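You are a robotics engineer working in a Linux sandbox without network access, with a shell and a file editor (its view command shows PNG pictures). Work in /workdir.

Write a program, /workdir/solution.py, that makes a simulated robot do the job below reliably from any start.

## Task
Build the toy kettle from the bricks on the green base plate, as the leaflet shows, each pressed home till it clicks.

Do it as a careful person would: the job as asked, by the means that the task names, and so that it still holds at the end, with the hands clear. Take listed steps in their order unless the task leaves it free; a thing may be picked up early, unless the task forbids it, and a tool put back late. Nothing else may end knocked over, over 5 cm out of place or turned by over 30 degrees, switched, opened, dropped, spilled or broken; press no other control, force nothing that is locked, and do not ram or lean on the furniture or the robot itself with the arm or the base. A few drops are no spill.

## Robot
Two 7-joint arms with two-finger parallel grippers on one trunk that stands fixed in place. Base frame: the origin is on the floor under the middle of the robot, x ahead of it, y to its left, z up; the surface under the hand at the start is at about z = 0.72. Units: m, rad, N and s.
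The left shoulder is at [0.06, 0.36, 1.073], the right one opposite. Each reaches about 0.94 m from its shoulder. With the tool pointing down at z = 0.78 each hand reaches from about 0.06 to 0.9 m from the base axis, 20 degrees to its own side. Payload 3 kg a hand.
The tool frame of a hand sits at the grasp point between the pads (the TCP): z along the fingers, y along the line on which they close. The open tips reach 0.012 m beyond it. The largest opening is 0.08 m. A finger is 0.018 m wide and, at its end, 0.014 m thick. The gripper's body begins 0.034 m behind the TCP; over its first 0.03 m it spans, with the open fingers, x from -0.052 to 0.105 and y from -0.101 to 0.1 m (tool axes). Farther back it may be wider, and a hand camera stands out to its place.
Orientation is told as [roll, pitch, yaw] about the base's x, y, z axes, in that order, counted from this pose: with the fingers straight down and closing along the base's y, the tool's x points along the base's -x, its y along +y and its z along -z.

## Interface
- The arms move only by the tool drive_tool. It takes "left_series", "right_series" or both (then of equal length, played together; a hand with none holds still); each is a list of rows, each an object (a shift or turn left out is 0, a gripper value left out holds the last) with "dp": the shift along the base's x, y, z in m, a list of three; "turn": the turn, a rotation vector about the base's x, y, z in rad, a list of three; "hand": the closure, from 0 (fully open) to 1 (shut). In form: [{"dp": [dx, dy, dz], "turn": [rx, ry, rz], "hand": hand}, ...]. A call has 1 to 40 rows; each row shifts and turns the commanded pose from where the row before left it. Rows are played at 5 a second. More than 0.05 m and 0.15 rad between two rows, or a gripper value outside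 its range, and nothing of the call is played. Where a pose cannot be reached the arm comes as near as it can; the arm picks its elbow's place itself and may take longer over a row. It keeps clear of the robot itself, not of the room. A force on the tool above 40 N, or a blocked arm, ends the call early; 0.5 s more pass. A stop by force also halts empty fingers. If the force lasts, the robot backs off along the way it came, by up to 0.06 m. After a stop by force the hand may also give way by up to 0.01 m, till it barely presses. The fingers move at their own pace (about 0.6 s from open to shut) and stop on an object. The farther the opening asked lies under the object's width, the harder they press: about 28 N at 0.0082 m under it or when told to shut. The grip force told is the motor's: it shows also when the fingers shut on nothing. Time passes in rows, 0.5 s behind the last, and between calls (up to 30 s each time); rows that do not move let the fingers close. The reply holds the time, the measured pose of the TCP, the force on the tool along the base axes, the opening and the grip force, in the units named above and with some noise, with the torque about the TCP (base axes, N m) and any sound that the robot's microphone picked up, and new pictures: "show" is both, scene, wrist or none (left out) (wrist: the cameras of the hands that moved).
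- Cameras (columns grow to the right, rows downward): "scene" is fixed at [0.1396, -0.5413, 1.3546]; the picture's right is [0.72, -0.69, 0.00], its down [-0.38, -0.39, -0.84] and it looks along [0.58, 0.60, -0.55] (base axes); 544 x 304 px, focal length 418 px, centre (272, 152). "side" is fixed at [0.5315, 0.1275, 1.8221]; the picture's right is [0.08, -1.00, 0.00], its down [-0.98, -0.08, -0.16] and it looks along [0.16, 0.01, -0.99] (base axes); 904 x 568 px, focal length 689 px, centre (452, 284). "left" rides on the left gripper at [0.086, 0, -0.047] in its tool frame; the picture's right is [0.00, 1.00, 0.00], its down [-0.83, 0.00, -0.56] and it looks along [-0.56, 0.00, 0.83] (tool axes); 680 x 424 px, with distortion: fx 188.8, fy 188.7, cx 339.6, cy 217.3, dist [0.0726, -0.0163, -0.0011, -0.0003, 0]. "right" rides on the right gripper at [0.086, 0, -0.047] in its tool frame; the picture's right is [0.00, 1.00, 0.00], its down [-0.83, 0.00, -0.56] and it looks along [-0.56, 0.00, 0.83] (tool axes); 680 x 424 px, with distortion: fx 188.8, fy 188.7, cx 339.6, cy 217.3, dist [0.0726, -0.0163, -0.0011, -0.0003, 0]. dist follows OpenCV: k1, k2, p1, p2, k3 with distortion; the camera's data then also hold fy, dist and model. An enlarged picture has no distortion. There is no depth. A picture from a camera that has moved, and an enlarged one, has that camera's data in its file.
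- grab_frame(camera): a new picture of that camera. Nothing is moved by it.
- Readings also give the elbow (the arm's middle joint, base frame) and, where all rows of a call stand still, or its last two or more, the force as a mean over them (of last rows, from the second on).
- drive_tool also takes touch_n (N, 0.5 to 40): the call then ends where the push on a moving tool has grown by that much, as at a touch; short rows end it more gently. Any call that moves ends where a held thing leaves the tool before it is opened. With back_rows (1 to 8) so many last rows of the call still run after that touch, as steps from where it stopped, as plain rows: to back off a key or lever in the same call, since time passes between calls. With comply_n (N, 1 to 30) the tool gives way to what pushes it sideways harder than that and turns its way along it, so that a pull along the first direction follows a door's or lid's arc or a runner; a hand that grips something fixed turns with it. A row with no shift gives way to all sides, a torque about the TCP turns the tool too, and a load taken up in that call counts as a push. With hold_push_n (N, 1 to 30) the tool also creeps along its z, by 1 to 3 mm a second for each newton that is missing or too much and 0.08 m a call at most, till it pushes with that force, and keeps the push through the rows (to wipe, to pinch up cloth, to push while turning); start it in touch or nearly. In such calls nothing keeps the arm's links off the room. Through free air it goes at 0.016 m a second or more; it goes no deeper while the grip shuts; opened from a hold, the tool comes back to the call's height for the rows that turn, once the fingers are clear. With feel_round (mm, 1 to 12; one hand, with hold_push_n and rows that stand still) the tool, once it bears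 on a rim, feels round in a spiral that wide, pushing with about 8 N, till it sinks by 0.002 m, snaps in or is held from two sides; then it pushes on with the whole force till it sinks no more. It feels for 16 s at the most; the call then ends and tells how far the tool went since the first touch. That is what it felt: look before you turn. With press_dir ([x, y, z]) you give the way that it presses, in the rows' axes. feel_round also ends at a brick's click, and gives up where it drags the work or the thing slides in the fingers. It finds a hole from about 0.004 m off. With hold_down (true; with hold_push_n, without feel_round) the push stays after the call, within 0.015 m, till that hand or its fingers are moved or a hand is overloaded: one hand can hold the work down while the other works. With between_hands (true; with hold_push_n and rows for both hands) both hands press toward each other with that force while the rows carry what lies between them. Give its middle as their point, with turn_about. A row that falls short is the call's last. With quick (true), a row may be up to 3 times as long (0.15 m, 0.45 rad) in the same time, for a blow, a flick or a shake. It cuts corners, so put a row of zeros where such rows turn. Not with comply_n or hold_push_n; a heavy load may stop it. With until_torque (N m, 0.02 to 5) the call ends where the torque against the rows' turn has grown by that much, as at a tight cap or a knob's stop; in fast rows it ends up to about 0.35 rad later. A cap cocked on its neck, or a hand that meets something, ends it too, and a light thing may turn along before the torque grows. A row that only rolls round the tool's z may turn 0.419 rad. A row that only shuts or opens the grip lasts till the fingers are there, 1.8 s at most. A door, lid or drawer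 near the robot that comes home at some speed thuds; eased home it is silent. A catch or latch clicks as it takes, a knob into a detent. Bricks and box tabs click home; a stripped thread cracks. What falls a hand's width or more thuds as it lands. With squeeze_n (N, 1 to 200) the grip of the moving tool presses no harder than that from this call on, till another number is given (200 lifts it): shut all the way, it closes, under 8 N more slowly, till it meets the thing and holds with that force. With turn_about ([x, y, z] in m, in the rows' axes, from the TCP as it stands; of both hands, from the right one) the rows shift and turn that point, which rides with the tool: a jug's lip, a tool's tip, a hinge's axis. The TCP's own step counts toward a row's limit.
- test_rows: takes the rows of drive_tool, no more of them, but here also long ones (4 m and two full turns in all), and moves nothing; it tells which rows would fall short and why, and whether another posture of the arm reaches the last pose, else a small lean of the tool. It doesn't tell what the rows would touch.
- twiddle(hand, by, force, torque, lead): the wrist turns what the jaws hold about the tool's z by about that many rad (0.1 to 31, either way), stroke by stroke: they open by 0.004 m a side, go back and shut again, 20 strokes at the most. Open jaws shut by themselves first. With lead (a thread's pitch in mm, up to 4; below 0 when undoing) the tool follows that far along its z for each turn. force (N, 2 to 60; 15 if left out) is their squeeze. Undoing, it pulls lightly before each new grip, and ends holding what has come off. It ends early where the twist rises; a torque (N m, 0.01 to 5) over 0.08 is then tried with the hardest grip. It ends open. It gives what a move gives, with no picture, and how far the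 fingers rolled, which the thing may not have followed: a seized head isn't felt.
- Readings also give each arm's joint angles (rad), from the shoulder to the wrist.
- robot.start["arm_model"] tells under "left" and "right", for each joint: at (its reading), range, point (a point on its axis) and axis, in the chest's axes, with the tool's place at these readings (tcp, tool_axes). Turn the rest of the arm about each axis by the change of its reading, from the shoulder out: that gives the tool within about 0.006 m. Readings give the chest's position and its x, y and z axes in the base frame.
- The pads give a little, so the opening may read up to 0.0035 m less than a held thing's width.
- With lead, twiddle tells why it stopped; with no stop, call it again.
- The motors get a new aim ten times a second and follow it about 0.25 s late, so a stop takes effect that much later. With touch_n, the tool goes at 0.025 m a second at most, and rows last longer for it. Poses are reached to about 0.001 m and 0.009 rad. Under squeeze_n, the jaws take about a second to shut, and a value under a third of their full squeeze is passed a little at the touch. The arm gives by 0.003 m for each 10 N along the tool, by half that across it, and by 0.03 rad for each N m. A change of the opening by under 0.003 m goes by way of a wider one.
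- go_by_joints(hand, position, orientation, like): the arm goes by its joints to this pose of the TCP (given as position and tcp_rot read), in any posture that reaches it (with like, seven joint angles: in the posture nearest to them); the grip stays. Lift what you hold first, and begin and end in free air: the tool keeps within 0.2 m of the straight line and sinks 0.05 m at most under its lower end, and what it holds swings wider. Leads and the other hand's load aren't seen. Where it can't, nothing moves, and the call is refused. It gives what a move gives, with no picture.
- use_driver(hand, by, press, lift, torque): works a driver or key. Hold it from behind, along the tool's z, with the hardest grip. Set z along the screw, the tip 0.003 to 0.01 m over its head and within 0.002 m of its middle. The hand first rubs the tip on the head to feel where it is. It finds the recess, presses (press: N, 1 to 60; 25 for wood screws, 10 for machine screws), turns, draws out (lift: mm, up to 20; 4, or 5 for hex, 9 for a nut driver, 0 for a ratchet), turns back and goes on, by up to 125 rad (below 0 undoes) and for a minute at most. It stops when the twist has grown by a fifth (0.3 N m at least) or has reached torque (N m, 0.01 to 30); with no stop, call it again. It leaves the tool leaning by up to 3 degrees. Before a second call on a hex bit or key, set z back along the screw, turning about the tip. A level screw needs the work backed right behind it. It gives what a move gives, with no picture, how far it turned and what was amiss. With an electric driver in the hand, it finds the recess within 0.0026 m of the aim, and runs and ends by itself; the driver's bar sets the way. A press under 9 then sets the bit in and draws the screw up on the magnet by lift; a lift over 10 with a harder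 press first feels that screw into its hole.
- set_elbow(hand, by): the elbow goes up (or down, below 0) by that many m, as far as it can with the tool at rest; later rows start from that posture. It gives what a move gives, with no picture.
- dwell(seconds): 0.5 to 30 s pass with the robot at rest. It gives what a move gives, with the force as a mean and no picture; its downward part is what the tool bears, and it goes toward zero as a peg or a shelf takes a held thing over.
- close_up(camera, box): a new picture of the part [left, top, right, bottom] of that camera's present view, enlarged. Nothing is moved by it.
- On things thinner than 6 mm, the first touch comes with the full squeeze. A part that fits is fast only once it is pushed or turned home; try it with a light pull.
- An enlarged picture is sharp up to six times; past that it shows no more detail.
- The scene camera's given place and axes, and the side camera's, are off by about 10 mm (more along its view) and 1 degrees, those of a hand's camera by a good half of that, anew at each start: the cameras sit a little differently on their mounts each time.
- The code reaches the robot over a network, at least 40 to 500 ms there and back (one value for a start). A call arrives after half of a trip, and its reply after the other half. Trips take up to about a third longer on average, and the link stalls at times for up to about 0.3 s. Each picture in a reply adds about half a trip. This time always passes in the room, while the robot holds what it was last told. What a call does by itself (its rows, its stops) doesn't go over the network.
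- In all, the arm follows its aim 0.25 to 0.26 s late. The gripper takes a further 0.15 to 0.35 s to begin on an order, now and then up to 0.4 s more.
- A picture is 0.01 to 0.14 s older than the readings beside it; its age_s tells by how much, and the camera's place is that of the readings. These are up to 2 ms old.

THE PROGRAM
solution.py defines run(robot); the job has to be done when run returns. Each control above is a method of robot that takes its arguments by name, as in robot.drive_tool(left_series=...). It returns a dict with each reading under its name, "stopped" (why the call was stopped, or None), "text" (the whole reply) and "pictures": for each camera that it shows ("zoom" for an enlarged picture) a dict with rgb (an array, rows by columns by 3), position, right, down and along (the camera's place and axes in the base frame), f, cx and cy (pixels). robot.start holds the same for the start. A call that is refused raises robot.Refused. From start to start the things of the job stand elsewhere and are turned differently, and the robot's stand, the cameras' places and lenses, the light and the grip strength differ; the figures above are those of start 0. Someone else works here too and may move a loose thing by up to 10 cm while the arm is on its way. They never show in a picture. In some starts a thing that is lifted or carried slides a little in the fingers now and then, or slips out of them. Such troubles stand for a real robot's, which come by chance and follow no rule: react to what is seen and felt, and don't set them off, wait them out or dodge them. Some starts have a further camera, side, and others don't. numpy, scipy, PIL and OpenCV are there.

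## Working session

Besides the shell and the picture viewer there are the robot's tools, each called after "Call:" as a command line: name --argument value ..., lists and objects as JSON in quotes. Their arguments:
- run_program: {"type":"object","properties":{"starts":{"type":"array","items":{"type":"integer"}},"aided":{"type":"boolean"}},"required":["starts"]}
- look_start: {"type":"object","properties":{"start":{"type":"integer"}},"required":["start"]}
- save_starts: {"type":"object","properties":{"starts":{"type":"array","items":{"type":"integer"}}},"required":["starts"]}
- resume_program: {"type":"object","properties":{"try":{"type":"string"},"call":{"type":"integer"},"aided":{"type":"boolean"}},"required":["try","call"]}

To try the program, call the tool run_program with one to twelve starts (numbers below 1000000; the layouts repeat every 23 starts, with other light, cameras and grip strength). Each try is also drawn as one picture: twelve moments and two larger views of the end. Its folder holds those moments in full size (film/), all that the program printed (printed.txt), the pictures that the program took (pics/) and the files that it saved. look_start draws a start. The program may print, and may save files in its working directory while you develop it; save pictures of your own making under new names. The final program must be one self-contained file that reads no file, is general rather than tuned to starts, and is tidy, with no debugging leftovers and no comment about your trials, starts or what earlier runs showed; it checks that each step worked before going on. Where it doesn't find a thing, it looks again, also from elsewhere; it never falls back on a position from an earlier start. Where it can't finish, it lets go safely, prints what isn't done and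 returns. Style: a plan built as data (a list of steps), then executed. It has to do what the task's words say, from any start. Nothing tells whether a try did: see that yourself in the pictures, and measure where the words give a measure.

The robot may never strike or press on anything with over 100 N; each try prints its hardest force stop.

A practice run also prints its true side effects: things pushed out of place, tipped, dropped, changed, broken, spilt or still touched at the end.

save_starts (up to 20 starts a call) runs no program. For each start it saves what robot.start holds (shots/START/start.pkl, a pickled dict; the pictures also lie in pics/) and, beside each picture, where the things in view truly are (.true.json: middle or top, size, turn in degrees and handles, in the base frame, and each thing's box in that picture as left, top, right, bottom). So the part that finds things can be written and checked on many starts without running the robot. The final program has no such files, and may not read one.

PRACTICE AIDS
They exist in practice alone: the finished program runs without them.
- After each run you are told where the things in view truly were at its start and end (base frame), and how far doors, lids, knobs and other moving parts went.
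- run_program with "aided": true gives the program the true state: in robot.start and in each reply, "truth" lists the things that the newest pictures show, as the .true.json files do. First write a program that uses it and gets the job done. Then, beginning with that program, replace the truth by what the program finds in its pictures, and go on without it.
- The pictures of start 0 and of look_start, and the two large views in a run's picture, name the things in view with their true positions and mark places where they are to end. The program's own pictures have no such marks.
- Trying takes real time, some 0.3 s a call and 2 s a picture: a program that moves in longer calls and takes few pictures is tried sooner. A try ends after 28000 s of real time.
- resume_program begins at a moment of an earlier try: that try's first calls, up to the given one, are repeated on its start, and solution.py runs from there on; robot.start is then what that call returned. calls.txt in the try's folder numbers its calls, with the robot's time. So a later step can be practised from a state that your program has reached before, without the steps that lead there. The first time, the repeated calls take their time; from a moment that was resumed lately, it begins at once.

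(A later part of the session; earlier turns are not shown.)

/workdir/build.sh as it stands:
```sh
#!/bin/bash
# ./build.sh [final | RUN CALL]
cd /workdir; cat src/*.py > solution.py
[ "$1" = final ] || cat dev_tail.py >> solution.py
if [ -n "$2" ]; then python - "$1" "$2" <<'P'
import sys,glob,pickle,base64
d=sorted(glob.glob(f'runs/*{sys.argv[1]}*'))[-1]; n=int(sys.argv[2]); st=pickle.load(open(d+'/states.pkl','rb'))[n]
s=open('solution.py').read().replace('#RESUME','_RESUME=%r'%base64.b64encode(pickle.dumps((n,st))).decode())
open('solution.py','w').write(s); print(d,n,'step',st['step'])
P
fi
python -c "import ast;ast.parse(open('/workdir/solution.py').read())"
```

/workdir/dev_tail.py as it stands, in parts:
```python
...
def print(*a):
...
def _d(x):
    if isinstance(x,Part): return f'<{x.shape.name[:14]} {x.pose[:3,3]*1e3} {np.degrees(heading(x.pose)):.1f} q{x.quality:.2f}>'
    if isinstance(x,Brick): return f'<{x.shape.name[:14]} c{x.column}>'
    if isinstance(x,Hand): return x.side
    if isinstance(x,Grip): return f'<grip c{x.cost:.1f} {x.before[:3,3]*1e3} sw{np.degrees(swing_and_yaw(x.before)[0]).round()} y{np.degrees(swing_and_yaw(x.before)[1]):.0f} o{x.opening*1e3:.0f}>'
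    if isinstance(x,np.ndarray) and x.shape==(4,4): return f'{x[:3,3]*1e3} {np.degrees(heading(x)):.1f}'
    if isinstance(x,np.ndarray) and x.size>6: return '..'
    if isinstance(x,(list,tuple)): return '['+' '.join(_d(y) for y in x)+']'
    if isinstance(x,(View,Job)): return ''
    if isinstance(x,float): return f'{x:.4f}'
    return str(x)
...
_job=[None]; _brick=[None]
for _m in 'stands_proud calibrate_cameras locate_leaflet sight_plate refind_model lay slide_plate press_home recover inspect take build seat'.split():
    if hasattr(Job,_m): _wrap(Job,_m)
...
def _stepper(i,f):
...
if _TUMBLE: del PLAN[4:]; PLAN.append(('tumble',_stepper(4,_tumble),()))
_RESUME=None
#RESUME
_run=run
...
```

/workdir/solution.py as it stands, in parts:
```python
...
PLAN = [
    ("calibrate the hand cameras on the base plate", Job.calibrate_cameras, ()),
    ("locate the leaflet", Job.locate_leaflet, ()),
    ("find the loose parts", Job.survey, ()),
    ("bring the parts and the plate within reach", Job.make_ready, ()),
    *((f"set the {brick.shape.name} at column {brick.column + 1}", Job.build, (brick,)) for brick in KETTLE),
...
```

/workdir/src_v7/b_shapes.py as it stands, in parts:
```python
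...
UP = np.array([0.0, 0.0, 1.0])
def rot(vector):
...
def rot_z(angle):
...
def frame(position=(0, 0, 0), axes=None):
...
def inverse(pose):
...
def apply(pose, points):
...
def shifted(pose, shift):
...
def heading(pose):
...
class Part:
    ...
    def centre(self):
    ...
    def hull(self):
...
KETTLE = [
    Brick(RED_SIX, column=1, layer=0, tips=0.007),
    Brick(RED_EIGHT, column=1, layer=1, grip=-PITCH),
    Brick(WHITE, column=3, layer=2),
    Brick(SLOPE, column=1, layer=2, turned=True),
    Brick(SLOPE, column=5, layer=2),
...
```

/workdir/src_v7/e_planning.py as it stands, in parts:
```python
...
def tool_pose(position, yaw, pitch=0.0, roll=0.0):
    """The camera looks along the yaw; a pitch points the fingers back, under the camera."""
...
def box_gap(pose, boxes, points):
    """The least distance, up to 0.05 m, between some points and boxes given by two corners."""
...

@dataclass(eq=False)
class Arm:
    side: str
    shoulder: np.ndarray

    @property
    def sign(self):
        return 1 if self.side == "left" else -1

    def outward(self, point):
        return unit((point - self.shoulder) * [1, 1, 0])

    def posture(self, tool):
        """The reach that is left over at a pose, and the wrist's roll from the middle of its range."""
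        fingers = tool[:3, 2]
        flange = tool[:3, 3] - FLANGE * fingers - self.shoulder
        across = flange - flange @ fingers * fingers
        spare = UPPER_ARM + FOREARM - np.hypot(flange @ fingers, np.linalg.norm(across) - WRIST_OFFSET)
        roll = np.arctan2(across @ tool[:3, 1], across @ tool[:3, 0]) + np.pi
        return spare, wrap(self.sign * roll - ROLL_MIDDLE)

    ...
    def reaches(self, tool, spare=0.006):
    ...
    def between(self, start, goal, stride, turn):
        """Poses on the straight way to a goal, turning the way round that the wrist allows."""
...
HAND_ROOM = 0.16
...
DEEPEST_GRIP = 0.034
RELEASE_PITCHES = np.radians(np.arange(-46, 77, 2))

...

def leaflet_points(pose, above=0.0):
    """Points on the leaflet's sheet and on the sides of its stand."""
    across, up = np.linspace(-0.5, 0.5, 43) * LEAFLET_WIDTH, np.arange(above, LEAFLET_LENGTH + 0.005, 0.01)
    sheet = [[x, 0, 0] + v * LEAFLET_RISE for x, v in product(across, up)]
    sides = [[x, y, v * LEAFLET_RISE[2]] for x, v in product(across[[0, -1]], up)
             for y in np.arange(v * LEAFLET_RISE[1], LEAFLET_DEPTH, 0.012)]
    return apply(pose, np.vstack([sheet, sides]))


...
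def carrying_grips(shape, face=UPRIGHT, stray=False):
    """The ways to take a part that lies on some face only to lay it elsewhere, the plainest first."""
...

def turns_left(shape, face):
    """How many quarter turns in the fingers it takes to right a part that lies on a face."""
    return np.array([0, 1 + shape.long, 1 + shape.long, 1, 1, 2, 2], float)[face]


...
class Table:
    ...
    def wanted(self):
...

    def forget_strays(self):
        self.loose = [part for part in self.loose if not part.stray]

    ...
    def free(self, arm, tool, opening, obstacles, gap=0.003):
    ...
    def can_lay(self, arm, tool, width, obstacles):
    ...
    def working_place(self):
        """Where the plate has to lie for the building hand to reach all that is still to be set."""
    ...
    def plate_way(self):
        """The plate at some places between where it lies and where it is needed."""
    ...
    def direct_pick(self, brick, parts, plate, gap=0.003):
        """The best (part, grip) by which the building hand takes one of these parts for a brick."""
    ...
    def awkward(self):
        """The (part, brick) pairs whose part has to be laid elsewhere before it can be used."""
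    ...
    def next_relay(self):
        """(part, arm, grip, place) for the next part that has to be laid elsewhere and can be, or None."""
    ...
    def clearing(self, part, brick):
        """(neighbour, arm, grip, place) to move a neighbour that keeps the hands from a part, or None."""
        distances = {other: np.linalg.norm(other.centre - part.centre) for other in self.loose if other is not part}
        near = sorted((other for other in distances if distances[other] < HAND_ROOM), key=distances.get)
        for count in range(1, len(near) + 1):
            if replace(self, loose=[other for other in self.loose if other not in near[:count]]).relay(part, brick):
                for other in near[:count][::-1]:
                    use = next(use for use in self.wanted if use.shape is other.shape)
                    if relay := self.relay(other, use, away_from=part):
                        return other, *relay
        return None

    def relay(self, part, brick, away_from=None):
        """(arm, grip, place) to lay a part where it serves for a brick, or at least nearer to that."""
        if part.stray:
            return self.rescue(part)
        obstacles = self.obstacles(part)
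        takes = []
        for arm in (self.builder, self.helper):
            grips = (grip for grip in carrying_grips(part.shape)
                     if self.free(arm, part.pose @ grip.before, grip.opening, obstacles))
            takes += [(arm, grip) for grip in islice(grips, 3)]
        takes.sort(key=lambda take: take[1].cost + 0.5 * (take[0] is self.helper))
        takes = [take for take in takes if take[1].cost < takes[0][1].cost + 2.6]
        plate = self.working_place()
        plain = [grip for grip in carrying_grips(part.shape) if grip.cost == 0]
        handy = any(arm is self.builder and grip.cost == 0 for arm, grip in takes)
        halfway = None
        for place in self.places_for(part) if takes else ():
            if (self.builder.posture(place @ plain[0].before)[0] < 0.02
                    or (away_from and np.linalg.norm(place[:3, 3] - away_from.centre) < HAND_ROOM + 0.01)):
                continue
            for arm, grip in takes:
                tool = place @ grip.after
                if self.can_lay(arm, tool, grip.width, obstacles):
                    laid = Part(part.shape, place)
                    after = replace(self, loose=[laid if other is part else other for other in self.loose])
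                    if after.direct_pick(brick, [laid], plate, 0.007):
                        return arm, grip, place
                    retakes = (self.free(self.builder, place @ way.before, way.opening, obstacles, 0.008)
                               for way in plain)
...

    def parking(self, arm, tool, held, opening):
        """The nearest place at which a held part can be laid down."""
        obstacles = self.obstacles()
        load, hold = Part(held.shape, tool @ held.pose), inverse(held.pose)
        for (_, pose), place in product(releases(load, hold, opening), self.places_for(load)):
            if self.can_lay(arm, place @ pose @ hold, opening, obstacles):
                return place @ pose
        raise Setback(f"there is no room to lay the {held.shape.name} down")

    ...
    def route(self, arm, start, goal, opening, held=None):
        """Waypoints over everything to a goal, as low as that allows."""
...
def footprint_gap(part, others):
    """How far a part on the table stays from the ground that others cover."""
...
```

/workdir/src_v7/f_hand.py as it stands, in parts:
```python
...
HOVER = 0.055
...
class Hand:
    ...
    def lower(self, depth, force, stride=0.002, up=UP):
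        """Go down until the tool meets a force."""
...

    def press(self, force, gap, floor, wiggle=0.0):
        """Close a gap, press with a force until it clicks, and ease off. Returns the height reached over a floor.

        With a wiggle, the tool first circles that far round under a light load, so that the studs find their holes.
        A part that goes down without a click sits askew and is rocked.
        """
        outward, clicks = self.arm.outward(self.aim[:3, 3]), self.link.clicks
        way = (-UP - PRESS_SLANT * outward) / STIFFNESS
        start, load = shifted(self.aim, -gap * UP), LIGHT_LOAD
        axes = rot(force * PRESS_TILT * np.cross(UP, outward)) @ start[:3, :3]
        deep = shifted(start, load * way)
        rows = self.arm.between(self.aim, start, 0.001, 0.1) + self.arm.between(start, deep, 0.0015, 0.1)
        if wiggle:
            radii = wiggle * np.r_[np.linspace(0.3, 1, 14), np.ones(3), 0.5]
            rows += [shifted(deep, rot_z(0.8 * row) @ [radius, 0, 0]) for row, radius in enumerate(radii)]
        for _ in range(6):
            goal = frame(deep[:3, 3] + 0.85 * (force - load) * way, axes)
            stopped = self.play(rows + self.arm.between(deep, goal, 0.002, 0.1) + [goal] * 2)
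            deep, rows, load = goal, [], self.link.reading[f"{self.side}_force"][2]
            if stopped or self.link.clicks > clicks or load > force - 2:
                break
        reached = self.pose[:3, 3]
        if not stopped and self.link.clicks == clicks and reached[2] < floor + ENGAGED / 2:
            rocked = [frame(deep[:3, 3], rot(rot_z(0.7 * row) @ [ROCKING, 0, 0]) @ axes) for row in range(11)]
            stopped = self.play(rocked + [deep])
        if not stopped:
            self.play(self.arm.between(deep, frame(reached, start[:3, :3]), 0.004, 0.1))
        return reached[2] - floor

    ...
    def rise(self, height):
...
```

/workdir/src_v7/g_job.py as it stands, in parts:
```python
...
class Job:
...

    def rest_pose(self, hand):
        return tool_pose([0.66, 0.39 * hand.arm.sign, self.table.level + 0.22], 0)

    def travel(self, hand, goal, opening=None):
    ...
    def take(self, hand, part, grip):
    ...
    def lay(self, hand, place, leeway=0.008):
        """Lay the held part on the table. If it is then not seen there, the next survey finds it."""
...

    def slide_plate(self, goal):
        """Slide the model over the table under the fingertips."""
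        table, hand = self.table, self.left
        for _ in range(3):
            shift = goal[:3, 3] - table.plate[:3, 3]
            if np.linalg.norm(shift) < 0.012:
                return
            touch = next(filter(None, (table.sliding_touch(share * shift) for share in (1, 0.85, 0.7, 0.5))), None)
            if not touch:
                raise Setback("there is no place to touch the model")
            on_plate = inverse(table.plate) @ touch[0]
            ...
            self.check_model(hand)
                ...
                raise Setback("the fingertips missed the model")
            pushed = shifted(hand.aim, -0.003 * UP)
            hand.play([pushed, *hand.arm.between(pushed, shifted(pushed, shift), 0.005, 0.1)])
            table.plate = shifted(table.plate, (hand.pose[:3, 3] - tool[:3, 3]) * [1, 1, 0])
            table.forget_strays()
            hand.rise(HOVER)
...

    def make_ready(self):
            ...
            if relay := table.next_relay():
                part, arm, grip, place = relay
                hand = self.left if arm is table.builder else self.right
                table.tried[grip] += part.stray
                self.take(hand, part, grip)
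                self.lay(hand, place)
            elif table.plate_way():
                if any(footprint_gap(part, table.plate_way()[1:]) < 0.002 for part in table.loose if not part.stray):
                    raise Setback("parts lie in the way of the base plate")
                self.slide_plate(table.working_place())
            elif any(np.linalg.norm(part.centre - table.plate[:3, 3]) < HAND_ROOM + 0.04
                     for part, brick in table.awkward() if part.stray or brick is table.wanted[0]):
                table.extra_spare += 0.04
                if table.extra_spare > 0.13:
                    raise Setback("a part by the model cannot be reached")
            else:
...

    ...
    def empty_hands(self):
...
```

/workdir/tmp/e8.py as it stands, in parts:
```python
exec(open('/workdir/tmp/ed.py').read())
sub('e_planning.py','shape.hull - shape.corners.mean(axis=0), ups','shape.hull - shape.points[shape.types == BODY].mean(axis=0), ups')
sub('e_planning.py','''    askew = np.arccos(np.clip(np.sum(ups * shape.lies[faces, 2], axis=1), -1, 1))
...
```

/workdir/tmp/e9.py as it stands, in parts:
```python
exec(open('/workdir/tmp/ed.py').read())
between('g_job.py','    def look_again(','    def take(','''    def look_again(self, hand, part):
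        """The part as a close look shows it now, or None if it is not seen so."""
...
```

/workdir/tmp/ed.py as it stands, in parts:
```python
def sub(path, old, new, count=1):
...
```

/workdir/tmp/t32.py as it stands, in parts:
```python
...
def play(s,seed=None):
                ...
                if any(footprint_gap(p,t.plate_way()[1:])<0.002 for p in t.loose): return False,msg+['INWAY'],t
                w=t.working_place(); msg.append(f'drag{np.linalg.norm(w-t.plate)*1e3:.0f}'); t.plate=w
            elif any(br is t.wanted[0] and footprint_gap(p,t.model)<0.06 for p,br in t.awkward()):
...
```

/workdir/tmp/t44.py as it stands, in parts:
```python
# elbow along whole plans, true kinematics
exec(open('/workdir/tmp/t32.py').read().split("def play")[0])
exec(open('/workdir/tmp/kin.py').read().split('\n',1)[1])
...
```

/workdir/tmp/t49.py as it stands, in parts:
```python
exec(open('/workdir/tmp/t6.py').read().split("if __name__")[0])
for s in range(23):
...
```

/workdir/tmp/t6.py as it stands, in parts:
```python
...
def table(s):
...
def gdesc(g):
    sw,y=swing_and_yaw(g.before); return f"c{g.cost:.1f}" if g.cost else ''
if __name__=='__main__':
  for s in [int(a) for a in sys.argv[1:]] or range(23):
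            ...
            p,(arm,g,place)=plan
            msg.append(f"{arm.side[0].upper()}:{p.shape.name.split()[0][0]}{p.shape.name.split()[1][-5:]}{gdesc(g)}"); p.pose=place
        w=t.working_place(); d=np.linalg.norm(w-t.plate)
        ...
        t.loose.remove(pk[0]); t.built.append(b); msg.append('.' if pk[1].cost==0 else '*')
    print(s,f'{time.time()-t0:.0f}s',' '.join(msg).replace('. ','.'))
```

```bash
cd /workdir && python - <<'E'
exec(open('tmp/ed.py').read())
sub('e_planning.py','''    def posture(self, tool):
''','''    def distance(self, point):
        return np.linalg.norm((point - self.shoulder)[:2])

    def posture(self, tool):
''')
sub('e_planning.py','''RELEASE_PITCHES =''','''FAR_OUT = 0.84
RAKE_SLOPE = np.radians(8)
RELEASE_PITCHES =''')
sub('e_planning.py','''def leaflet_points(''','''@dataclass(eq=False)
class Stroke:
    """A way to draw in a far part with a long brick, the rake: the tool's pose at the start, and its shift."""
    arm: Arm
    rake: Part
    grip: Grip
    part: Part
    tool: np.ndarray
    shift: np.ndarray


def leaflet_points(''')
sub('e_planning.py','''def turns_left(''','''@cache
def raking_grips(shape):
    """The grips at either end of a long brick with the fingers slanting along it."""
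    upright = (grip for grip in carrying_grips(shape) if abs(grip.after[1, 1]) > 0.999)
    return sorted(upright, key=lambda grip: grip.after[0, 3] * grip.after[0, 2])[:4]


def turns_left(''')
sub('e_planning.py','''    def forget_strays(self):''','''    @property
    def arms(self):
        return self.builder, self.helper

    def use_of(self, part):
        return next(brick for brick in self.wanted if brick.shape is part.shape)

    def forget_strays(self):''')
sub('e_planning.py','''                    use = next(use for use in self.wanted if use.shape is other.shape)
                    if relay := self.relay(other, use, away_from=part):''','''                    if relay := self.relay(other, self.use_of(other), away_from=part):''')
sub('e_planning.py','for arm in (self.builder, self.helper)','for arm in self.arms',2)
sub('e_planning.py','''    def relay(self, part, brick, away_from=None):
        """(arm, grip, place) to lay a part where it serves for a brick, or at least nearer to that."""''','''    def relay(self, part, brick, away_from=None, stroke=None):
        """(arm, grip, place) to lay a part where it serves for a brick (and a stroke), or at least nearer to that."""''')
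sub('e_planning.py','''                    or (away_from and np.linalg.norm(place[:3, 3] - away_from.centre) < HAND_ROOM + 0.01)):
''','''                    or (away_from and np.linalg.norm(place[:3, 3] - away_from.centre) < HAND_ROOM + 0.01)
                    or (stroke and not self.can_take_rake(stroke, place, 0.007))):
''')
sub('e_planning.py','''    def parking(self''','''    def stroke(self, arm, rake, grip, part):
        """The rake's far end on top of a part and the longest shift inward that there is room for, or None."""
        obstacles = self.obstacles(rake)
        others = [other for other in self.loose + self.model if other not in (part, rake)]
        top = part.hull[part.hull[:, 2] > part.hull[:, 2].max() - 0.002]
        far_end = frame([-rake.shape.half[0], 0, 0], rot_z(np.pi * (grip.after[0, 3] > 0)))
        for distance, turn in product(FAR_OUT + np.array([-0.02, 0.0, 0.02]), (0.0, 0.25, -0.25)):
            way, length = rot_z(turn) @ arm.outward(part.centre), arm.distance(part.centre) - distance
            edge = top.mean(axis=0) + (np.ptp(top @ way) / 2 + 0.008) * way
            pose = frame(edge, rot_z(np.arctan2(way[1], way[0])) @ rot([0, RAKE_SLOPE, 0])) @ far_end
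            shifts = np.linspace(0, -length, 6)[:, None] * way
            if (length > 0.015 and box_gap(pose, rake.shape.box[None], self.fixed) > 0.004
                    and all(self.can_lay(arm, shifted(pose @ grip.after, shift), grip.width, obstacles)
                            and footprint_gap(Part(part.shape, shifted(part.pose, shift)), others) > 0.008
                            for shift in shifts)):
                return Stroke(arm, rake, grip, part, pose @ grip.after, shifts[-1])
        return None

    def strokes(self):
        """The ways to draw in a part that lies too far out for both hands."""
        far = [part for part, _ in self.awkward() if all(arm.distance(part.centre) > FAR_OUT for arm in self.arms)]
        rakes = [part for part in self.loose if part.shape.long and not part.stray and part not in far]
        return filter(None, (self.stroke(arm, rake, grip, part) for part, rake, arm in product(far, rakes, self.arms)
                             for grip in raking_grips(rake.shape)))

    def can_take_rake(self, stroke, pose, gap=0.003):
        return self.free(stroke.arm, pose @ stroke.grip.before, stroke.grip.opening, self.obstacles(stroke.rake), gap)

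    def next_stroke(self):
        return next((stroke for stroke in self.strokes() if self.can_take_rake(stroke, stroke.rake.pose)), None)

    def rake_relay(self):
        """(part, arm, grip, place) to lay a long brick so that it can be taken as a rake, or None."""
        for stroke in self.strokes():
            if relay := self.relay(stroke.rake, self.use_of(stroke.rake), stroke=stroke):
                return stroke.rake, *relay
        return None

    def parking(self''')
sub('f_hand.py','''    def press(self, force''','''    def drag(self, depth, shift):
        """Bear down on what the tool touches, and draw it over the table."""
        pushed = shifted(self.aim, -depth * UP)
        self.play([pushed, *self.arm.between(pushed, shifted(pushed, shift), 0.005, 0.1)])

    def press(self, force''')
sub('g_job.py','''            pushed = shifted(hand.aim, -0.003 * UP)
            hand.play([pushed, *hand.arm.between(pushed, shifted(pushed, shift), 0.005, 0.1)])
''','''            hand.drag(0.003, shift)
''')
sub('g_job.py','''    def slide_plate(self''','''    def carry(self, part, arm, grip, place):
        self.table.tried[grip] += part.stray
        self.take(self.hand_of(arm), part, grip)
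        self.lay(self.hand_of(arm), place)

    def rake_in(self, stroke):
        """Draw a far part in under the end of a long brick. Where it gets to is seen when it is taken."""
        hand = self.hand_of(stroke.arm)
        self.take(hand, stroke.rake, stroke.grip)
        self.travel(hand, shifted(stroke.tool, 0.03 * UP))
        hand.lower(0.03 + 0.005, 1.5, 0.003)
        hand.drag(0.001, stroke.shift)
        hand.rise(HOVER)
        stroke.part.pose = shifted(stroke.part.pose, stroke.shift)
        self.table.forget_strays()
        self.empty_hands()

    def slide_plate(self''')
sub('g_job.py','''                part, arm, grip, place = relay
                hand = self.left if arm is table.builder else self.right
                table.tried[grip] += part.stray
                self.take(hand, part, grip)
                self.lay(hand, place)
''','''                self.carry(*relay)
''')
sub('g_job.py','''                self.slide_plate(table.working_place())
''','''                self.slide_plate(table.working_place())
            elif stroke := table.next_stroke():
                self.rake_in(stroke)
            elif relay := table.rake_relay():
                self.carry(*relay)
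''')
sub('g_job.py','''    def rest_pose(self''','''    def hand_of(self, arm):
        return self.left if arm is self.left.arm else self.right

    def rest_pose(self''')
E
./build.sh
cat > tmp/t50.py <<'E'
exec(open('/workdir/tmp/t6.py').read().split("if __name__")[0])
def disturb(t,rng):
    r=lambda p:min(a.distance(p.centre) for a in t.arms)
    for _ in range(3000):
        p=t.loose[rng.integers(len(t.loose))]; a=rng.uniform(0,7); d=rng.uniform(.05,.1)
        q=Part(p.shape,frame(p.pose[:3,3]+d*np.array([np.cos(a),np.sin(a),0]),rot_z(heading(p.pose)+rng.uniform(-.45,.45))))
        others=[o for o in t.loose if o is not p]+t.model
        loc=apply(inverse(t.leaflet),q.hull)
        if footprint_gap(q,others)>0.004 and abs(q.centre[1])<0.52 and box_gap(q.pose,q.shape.box[None],t.fixed)>0.01 and not np.any((np.abs(loc[:,0])<.21)&(loc[:,1]>0)) and r(q)>0.87:
            p.pose=q.pose; return f'[{p.shape.name[:12]} {q.centre[0]:.3f} {q.centre[1]:.3f} {np.degrees(heading(q.pose)):.0f} r{r(q):.3f}]'
    return ''
def play(s,seed=None):
    t=table(s); msg=[disturb(t,np.random.default_rng(seed))]
    nm=lambda p:f"{p.shape.name.split()[0][0]}{p.shape.name.split()[1][-5:]}"
    for k,b in enumerate(KETTLE):
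        for _ in range(30):
            if r:=t.next_relay():
                p,arm,g,place=r; blocker=not any(p is q for q,_ in t.awkward())
                msg.append(f"{arm.side[0].upper()}{'!' if blocker else ':'}{nm(p)}{gdesc(g)}"); p.pose=place
            elif t.plate_way():
                if any(footprint_gap(p,t.plate_way()[1:])<0.002 for p in t.loose): return False,msg+['INWAY'],t
                w=t.working_place(); msg.append(f'drag{np.linalg.norm(w-t.plate)*1e3:.0f}'); t.plate=w
            elif st:=t.next_stroke():
                msg.append(f'RAKE {st.arm.side[0]} {nm(st.rake)} {np.linalg.norm(st.shift)*1e3:.0f}'); t.loose.remove(st.rake); held=Part(st.rake.shape,inverse(st.grip.after))
                try:
                    t.route(st.arm,st.rake.pose@st.grip.after,shifted(st.tool,.03*UP),st.grip.width,held); st.part.pose=shifted(st.part.pose,st.shift)
                    look=tool_pose([.68,.3 if st.arm.side=='left' else -.12,.97],0); t.route(st.arm,shifted(st.tool,st.shift+HOVER*UP),look,st.grip.width,held)
                    st.rake.pose=t.parking(st.arm,look,held,st.grip.width); t.loose.append(st.rake)
                except Setback as e: return False,msg+[str(e)],t
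            elif r:=t.rake_relay():
                p,arm,g,place=r; msg.append(f"{arm.side[0].upper()}~{nm(p)}{gdesc(g)}"); p.pose=place
            elif any(br is t.wanted[0] and np.linalg.norm(p.centre-t.plate[:3,3])<HAND_ROOM+.04 for p,br in t.awkward()):
                t.extra_spare+=0.04
                if t.extra_spare>0.13: return False,msg+['BYMODEL'],t
            else: break
        else: return False,msg+['LOOP'],t
        pk=t.direct_pick(b,t.loose,t.plate)
        if not pk: return False,msg+['FAIL '+b.shape.name],t
        t.loose.remove(pk[0]); t.built.append(b); msg.append('.' if pk[1].cost==0 else '*')
    return True,msg,t
if __name__=='__main__':
    for i in range(int(sys.argv[1]),int(sys.argv[2])):
        t0=time.time(); ok,msg,t=play(i%23,i); print(i,ok,f'{time.time()-t0:.0f}s',' '.join(msg).replace('. ','.'),flush=True)
E
python tmp/t50.py 0 23 > tmp/o1.txt 2>&1 & python tmp/t50.py 23 46 > tmp/o2.txt 2>&1; wait; cat tmp/o1.txt tmp/o2.txt | cut -c1-210
```

```text
0 True 3s [red sloped b 0.918 0.185 129 r0.876] R:barch R:yy-two R:ry-six R:wy-twoc1.0 L:rlopedc9.7 ...........
1 True 2s [red sloped b 0.941 0.318 -69 r0.882] R:ry-six R:yy-two R:wy-two R:barchc3.9 L:rlopedc8.3 ...........
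2 True 4s [red sloped b 1.000 0.272 -88 r0.944] L:barch R:wy-two R:ry-sixc3.3 L:rlopedc2.7 drag52 L~reightc0.4 RAKE l reight 124 L:by-two L:rlopedc3.0 ...........
3 True 3s [red sloped b 0.947 0.439 -74 r0.891] R:ry-six R:barch L:rloped R:wy-twoc1.0 L:rlopedc2.7 drag68 RAKE l ry-six 71 L:rlopedc3.0 ...........
4 True 3s [red sloped b 0.923 0.242 84 r0.871] R:ry-six L:by-twoc0.3 R:wy-two R:barchc3.0 L:rlopedc3.9 RAKE l ry-six 51 L:rlopedc3.0 ...........
5 True 3s [red sloped b 0.940 0.248 -100 r0.887] R:ry-six L:barch R:wy-twoc0.9 L:rlopedc1.0 drag64 L~ry-sixc0.4 RAKE l ry-six 67 L:rlopedc3.0 ...........
6 True 3s [red sloped b 0.999 0.242 110 r0.947] L:by-two L:rlopedc0.9 R:wy-two R:ry-six L:rlopedc3.0 drag72 RAKE l reight 127 L:rlopedc2.3 ...........
7 True 3s [white two-by 0.897 -0.054 79 r0.891] R:barch R:ry-six L:rlopedc1.0 RAKE r ry-six 71 R:ry-six R:wy-twoc1.0 ...........
8 True 4s [red sloped b 0.975 0.384 -109 r0.916] L:barch R:ry-sixc0.4 L:rloped L:rloped R:wy-twoc3.7 drag52 L~ry-six RAKE l ry-six 96 L:by-two L:yy-two L:rlopedc3.0 ...........
9 True 2s [white two-by 0.877 -0.042 96 r0.876] R:yy-two L:yy-two R:barch R:ry-six R:wy-twoc3.9 drag32 ...........
10 True 2s [red sloped b 0.938 0.446 -97 r0.882] R:ry-six R:wy-two L:rlopedc0.9 L:rlopedc8.3 drag76 ...........
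11 True 3s [red sloped b 1.016 0.408 -61 r0.957] R:yy-two R:barch R:ry-six R:wy-twoc1.7 drag52 L~reight RAKE l reight 137 L:rlopedc3.7 ...........
12 True 3s [white two-by 0.881 -0.042 77 r0.880] R:ry-six R:yy-two L:barch L:rloped R:wy-twoc7.0 L:barch L:reightc6.0 L:rlopedc2.0 drag60 ...........
13 True 2s [red sloped b 0.958 0.392 -40 r0.898] R:barch R:ry-sixc0.7 R:wy-twoc4.7 RAKE l ry-six 78 L:rlopedc3.7 ......* ....
14 True 3s [red sloped b 0.974 0.429 -87 r0.917] R:ry-six R:barch R:wy-two RAKE l ry-six 97 L:rlopedc3.0 ...........
15 True 3s [white two-by 0.918 -0.003 74 r0.929] R:barch R:ry-six L:rlopedc2.7 L:rlopedc5.0 drag32 RAKE l ry-six 91 L:wy-twoc1.7 ...........
16 True 3s [red sloped b 0.972 0.406 -90 r0.913] R:ry-six R:barch R:wy-twoc1.0 RAKE l ry-six 93 L:rlopedc3.0 ...........
17 True 3s [red sloped b 0.957 0.332 -113 r0.897] R:ry-six L:by-two R:barch R:wy-two drag32 RAKE l reight 77 L:rlopedc2.0 L:rlopedc4.0 ...........
18 True 2s [red sloped b 0.974 0.385 -94 r0.914] R:yy-two R:wy-two R:ry-six L:rlopedc1.9 RAKE l ry-six 94 L:rlopedc3.0 ...........
19 True 2s [red sloped b 0.990 0.375 -86 r0.930] R:ry-six R:barch R:wy-twoc2.3 drag52 RAKE l reight 110 L:rlopedc3.0 ...........
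20 True 4s [red sloped b 0.997 0.333 -120 r0.938] L:barch R:yy-two R:wy-two L:barch R:ry-six L:rlopedc3.7 drag36 RAKE l reight 118 L:rlopedc3.0 ...........
21 True 3s [red sloped b 0.950 0.461 -101 r0.895] L:rlopedc0.9 R:barch R:ry-six R:wy-twoc1.7 drag28 RAKE l ry-six 75 L:rlopedc3.0 ...........
22 True 3s [red sloped b 1.007 0.409 -105 r0.948] R:yy-two R:barch R:ry-six L:rlopedc0.9 R:wy-twoc1.7 L~reight RAKE l reight 108 L:rlopedc5.3 ...........
23 True 3s [white two-by 0.935 -0.191 93 r0.891] R:barch R:yy-two R:ry-six L:rlopedc1.9 RAKE r ry-six 71 R:ry-six R:wy-twoc1.0 ...........
24 True 3s [red sloped b 0.956 0.309 -46 r0.898] R:ry-six R:yy-two R:wy-two R:barchc3.9 RAKE l ry-six 78 L:rlopedc1.9 ...........
25 True 4s [red sloped b 1.000 0.339 -74 r0.940] L:barch R:wy-two R:ry-sixc3.3 L:rlopedc2.7 drag52 L~reightc0.4 RAKE l reight 120 L:by-two L:rlopedc3.7 ...........
26 True 3s [red sloped b 0.923 0.235 -76 r0.872] R:ry-six R:barch L:rloped R:wy-twoc1.0 L:rlopedc3.9 L:rlopedc5.9 drag68 ...........
27 True 3s [red sloped b 0.939 0.420 -82 r0.881] R:ry-six L:by-twoc0.3 R:wy-two R:barchc3.0 L:rlopedc5.3 L:rlopedc5.9 ......* ....
28 True 4s [red sloped b 0.958 0.252 -126 r0.904] R:ry-six L:barch R:wy-twoc0.9 L:rlopedc1.0 drag64 L~ry-sixc0.4 RAKE l ry-six 84 L:rlopedc2.3 ...........
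29 True 3s [red sloped b 0.950 0.372 -83 r0.890] L:by-two L:rlopedc0.9 R:wy-two R:ry-six L:rlopedc4.3 drag72 RAKE l reight 70 L:rlopedc3.0 ...........
30 True 2s [white two-by 0.863 -0.020 93 r0.872] R:barch R:ry-six L:rlopedc1.0 R:wy-twoc3.7 ...........
31 True 4s [red two-by-s 0.927 -0.221 -130 r0.878] L:barch L:rloped L:rloped R:wy-twoc4.0 L:rlopedc6.3 drag52 L~reight RAKE r reight 58 R:reight R:ry-sixc2.1 ...........
32 True 2s [white two-by 0.858 -0.011 123 r0.871] R:yy-two L:yy-two R:barch R:ry-six R:wy-twoc3.0 drag32 ...........
33 True 2s [red sloped b 0.925 0.458 -70 r0.871] R:ry-six R:wy-two L:rlopedc0.9 L:rlopedc5.9 drag76 ...........
34 True 3s [red sloped b 0.942 0.344 -41 r0.882] R:yy-two R:barch R:ry-six R:wy-twoc1.7 L:rlopedc9.7 drag52 ...........
35 True 3s [white two-by 0.866 -0.027 46 r0.872] R:ry-six R:yy-two L:barch L:rloped R:wy-twoc5.6 L:barch L:reightc6.0 L:rlopedc2.0 drag60 ...........
36 True 3s [white two-by 0.914 -0.001 75 r0.927] R:barch R:ry-sixc0.7 L:rlopedc4.3 RAKE l ry-six 87 L:wy-twoc1.7 ......* ....
37 True 2s [red sloped b 0.929 0.457 -85 r0.874] R:ry-six R:barch R:wy-two L:rlopedc5.9 ...........
38 True 2s [red sloped b 0.932 0.383 -94 r0.872] R:barch R:ry-six R:wy-twoc3.7 L:rlopedc5.0 L:rlopedc5.9 drag32 ...........
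39 True 3s [red sloped b 0.949 0.372 -113 r0.890] R:ry-six R:barch R:wy-twoc1.0 RAKE l ry-six 70 L:rlopedc3.0 ...........
40 True 3s [red sloped b 0.944 0.454 -139 r0.889] R:ry-six L:by-two R:barch R:wy-two drag32 RAKE l reight 69 L:rlopedc1.7 ...........
41 True 2s [white two-by 0.868 -0.004 78 r0.883] R:yy-two R:ry-six L:rlopedc1.9 R:wy-twoc7.7 L:rlopedc5.3 ...........
42 False 2s [red sloped b 0.953 0.487 -113 r0.902] R:ry-six R:barch R:wy-twoc2.3 drag52 ......FAIL red sloped brick
43 False 3s [red sloped b 0.952 0.342 -39 r0.892] L:barch R:yy-two R:wy-two L:barch R:ry-six drag36 ....FAIL red sloped brick
44 True 3s [white two-by 0.902 -0.065 99 r0.892] L:rlopedc0.9 R:barch R:ry-six L:rlopedc2.3 drag28 RAKE r ry-six 72 R:wy-twoc1.0 ...........
45 True 2s [red sloped b 0.945 0.331 -101 r0.885] R:yy-two R:barch R:ry-six L:rlopedc0.9 R:wy-twoc1.7 L:rlopedc8.3 ...........
```

```bash
cd /workdir && cat > tmp/t51.py <<'E'
exec(open('/workdir/tmp/t50.py').read().split("if __name__=='__main__':\n    for i")[0])
t=table(20); print([(p.shape.name[:9],p.centre[:2],round(np.degrees(heading(p.pose)))) for p in t.loose], t.leaflet[:2,3])
ok,msg,t=play(20,43); print(msg); print([(p.shape.name[:9],p.centre[:2]) for p in t.loose])
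for p,b in t.awkward():
    ob=t.obstacles(p); gs=[g for g in carrying_grips(p.shape) if t.builder.reaches(p.pose@g.before)]
    print(p.centre,len(gs),sum(t.free(t.builder,p.pose@g.before,g.opening,ob) for g in gs),sum(t.free(t.builder,p.pose@g.before,g.opening,t.fixed) for g in gs))
E
python tmp/t51.py
```

```text
[('red two-b', array([ 0.81, -0.26]), -80), ('red two-b', array([0.76, 0.35]), -74), ('white two', array([ 0.79, -0.11]), 109), ('red slope', array([0.94, 0.3 ]), -107), ('red slope', array([0.75, 0.23]), 62), ('red slope', array([0.88, 0.31]), -61), ('yellow tw', array([ 0.69, -0.15]), -85), ('blue one-', array([0.69, 0.37]), -154), ('blue one-', array([0.7 , 0.46]), -172), ('blue arch', array([ 0.63, -0.05]), -78), ('yellow tw', array([0.67, 0.22]), 73)] [0.94 0.04]
['[red sloped b 0.952 0.342 -39 r0.892]', 'L:barch', 'R:yy-two', 'R:wy-two', 'L:barch', 'R:ry-six', 'drag36', '.', '.', '.', '.', 'FAIL red sloped brick']
[('red slope', array([0.94, 0.3 ])), ('red slope', array([0.95, 0.34])), ('yellow tw', array([ 0.63, -0.16])), ('blue one-', array([0.69, 0.37])), ('blue one-', array([0.7 , 0.46])), ('blue arch', array([ 0.62, -0.07])), ('yellow tw', array([0.67, 0.22]))]
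[0.94 0.3  0.73] 4 0 4
[0.95 0.34 0.73] 0 0 0
```

```bash
cd /workdir && python - <<'E'
exec(open('tmp/ed.py').read())
between('e_planning.py','        for distance, turn in product(FAR_OUT','        return None\n\n    def strokes','''        longest = max(arm.distance(part.centre) - FAR_OUT - 0.02, 0.06)
        for length, turn in product(longest - np.array([0.0, 0.02, 0.04]), (0.0, 0.25, -0.25, 0.5, -0.5)):
            way = rot_z(turn) @ arm.outward(part.centre)
            edge = top.mean(axis=0) + (np.ptp(top @ way) / 2 + 0.008) * way
            pose = frame(edge, rot_z(np.arctan2(way[1], way[0])) @ rot([0, RAKE_SLOPE, 0])) @ far_end
            tool, shifts = pose @ grip.after, np.linspace(0, -length, 6)[:, None] * way
            if (box_gap(pose, rake.shape.box[None], self.fixed) > 0.004
                    and all(self.can_lay(arm, shifted(tool, shift), grip.width, obstacles) for shift in shifts)
                    and all(footprint_gap(Part(part.shape, shifted(part.pose, shift)), others) > 0.003
                            for shift in shifts[1:])):
                return Stroke(arm, rake, grip, part, tool, shifts[-1])
''')
sub('e_planning.py','FAR_OUT = 0.84','FAR_OUT = 0.8       # the distance from a shoulder beyond which an upright hand does not reach')
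s=open('tmp/t50.py').read()
s=s.replace("""print(i,ok,f'{time.time()-t0:.0f}s',' '.join(msg).replace('. ','.'),flush=True)""","""m=' '.join(msg).replace('. ','.'); (not ok or m.count('RAKE')>1 or m.count('~')>1 or time.time()-t0>8) and print(i,ok,f'{time.time()-t0:.0f}s',m,flush=True)""")
open('tmp/t50.py','w').write(s)
E
./build.sh; python tmp/t50.py 30 130 > tmp/o1.txt 2>&1 & python tmp/t50.py 130 230 > tmp/o2.txt 2>&1; wait; cat tmp/o1.txt tmp/o2.txt | cut -c1-230
```

```text
43 True 4s [red sloped b 0.952 0.342 -39 r0.892] L:barch R:yy-two R:wy-two L:barch R:ry-six drag36 RAKE l ry-six 60 L:rlopedc3.0 RAKE l reight 72 L:rlopedc1.9 L:rloped ...........
68 True 3s [white two-by 0.900 -0.076 68 r0.887] R:yy-two R:barch R:ry-six L:rlopedc0.9 RAKE r ry-six 67 R:ry-six R:wy-twoc1.7 RAKE l reight 60 L:rlopedc3.0 ...........
91 False 2s [red sloped b 1.020 0.342 -122 r0.960] R:yy-two R:barch R:ry-six L:rlopedc0.9 R:wy-twoc1.7 ......FAIL red sloped brick
137 True 3s [white two-by 0.913 -0.076 86 r0.899] R:yy-two R:barch R:ry-six L:rlopedc0.9 RAKE r ry-six 79 R:ry-six R:wy-twoc1.0 RAKE l reight 60 L:rlopedc3.0 ...........
```

```bash
cd /workdir && cat > tmp/t52.py <<'E'
exec(open('/workdir/tmp/t32.py').read().split("def play")[0]); d0=disturb
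exec(open('/workdir/tmp/t50.py').read().split("\n",1)[1].split("if __name__=='__main__':\n    for i")[0]); disturb=d0
for i in range(int(sys.argv[1]),int(sys.argv[2])):
    if i<23: disturb=lambda t,r:''
    else: disturb=d0
    t0=time.time(); ok,msg,t=play(i%23,i); m=' '.join(msg).replace('. ','.')
    if not ok or 'RAKE' in m or '~' in m or '!' in m or time.time()-t0>8: print(i,ok,f'{time.time()-t0:.0f}s',m,flush=True)
E
python tmp/t52.py 0 80 > tmp/o1.txt 2>&1 & python tmp/t52.py 80 160 > tmp/o2.txt 2>&1; wait; cat tmp/o1.txt tmp/o2.txt | cut -c1-230
python - <<'E'
s=open('/workdir/dev_tail.py').read()
s=s.replace("for _m in 'stands_proud","for _m in 'rake_in stands_proud")
s=s.replace("    if isinstance(x,Hand): return x.side\n","    if isinstance(x,Hand): return x.side\n    if isinstance(x,Stroke): return _d([x.rake,x.grip,x.part,x.tool,x.shift*1e3])\n")
s=s.replace("_RESUME=None\n","""_PUSH=0
def _push(job):
    t=job.table; g=np.random.default_rng(int(abs(t.level)*1e9)%100000)
    if getattr(job,'pushed',0): return
    global FAR_OUT
    for arm in [t.helper,t.builder][g.random()<_PUSH:]:
      for part in sorted((p for p in t.loose if not p.shape.long and arm.distance(p.centre)<0.9),key=lambda p:-arm.distance(p.centre))[:1]:
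        for goal in np.arange(g.uniform(0.92,0.96),0.889,-0.01):
          way=arm.outward(part.centre); sh=(goal-arm.distance(part.centre))*way; far=Part(part.shape,shifted(part.pose,sh))
          if box_gap(far.pose,far.shape.box[None],t.fixed)<0.01 or footprint_gap(far,[p for p in t.loose if p is not part])<0.005: continue
          for rake in sorted((p for p in t.loose if p.shape.long),key=lambda p:-p.shape.half[0]):
            for grip in raking_grips(rake.shape):
                edge=np.r_[part.centre[:2],part.hull[:,2].max()]+0.022*way
                tool=frame(edge,rot_z(np.arctan2(way[1],way[0]))@rot([0,0.01,0]))@frame([-rake.shape.half[0],0,0],rot_z(np.pi*(grip.after[0,3]>0)))@grip.after
                if t.free(arm,rake.pose@grip.before,grip.opening,t.obstacles(rake)) and all(t.free(arm,shifted(tool,k*sh),grip.width,t.obstacles(rake)) for k in (0,.5,1)):
                    h=job.hand_of(arm); job.take(h,rake,grip); job.travel(h,shifted(tool,.03*UP)); h.lower(.035,1.5,.003); h.drag(.001,sh); h.rise(HOVER); job.pushed=1
                    print(f'Pushed {part.shape.name} to {far.centre[:2]} r{goal:.3f}'); part.pose=far.pose; job.empty_hands(); t.loose.remove(part) if part in t.loose else 0; return
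    print('Not pushed')
if _PUSH: PLAN.insert(3,('push',_stepper(3,_push),()))
_RESUME=None
""")
open('/workdir/dev_tail.py','w').write(s)
E
./build.sh; sed -i 's/^_PUSH=0$/_PUSH=0.6/; s/^_RESUME=None$/del PLAN[6:-1]; _RESUME=None/' solution.py
```

```text
22 True 2s  R:yy-two R:barch R:ry-six L:rlopedc0.9 R:wy-twoc1.7 RAKE l reight 60 L:rlopedc3.0 ...........
45 True 2s [yellow two-b 0.627 -0.194 -53] R:barch R:ry-six L:rlopedc0.9 R:wy-twoc1.7 RAKE l ry-six 60 L:rlopedc3.0 ...........
91 True 2s [blue arch br 0.672 -0.059 -121] R:yy-two R:ry-six L:rlopedc0.9 R:wy-twoc1.7 RAKE l ry-six 60 L:rlopedc3.0 ...........
94 True 4s [red two-by-s 0.907 -0.253 -89] L:barch R:wy-two L:rlopedc2.7 L:rlopedc7.6 drag52 L~reight RAKE r reight 60 R:reight R:ry-sixc2.1 ...........
114 True 2s [blue one-by- 0.678 0.412 152] R:yy-two R:barch R:ry-six L:rlopedc0.9 R:wy-twoc1.7 RAKE l reight 60 L:rlopedc3.0 ...........
```

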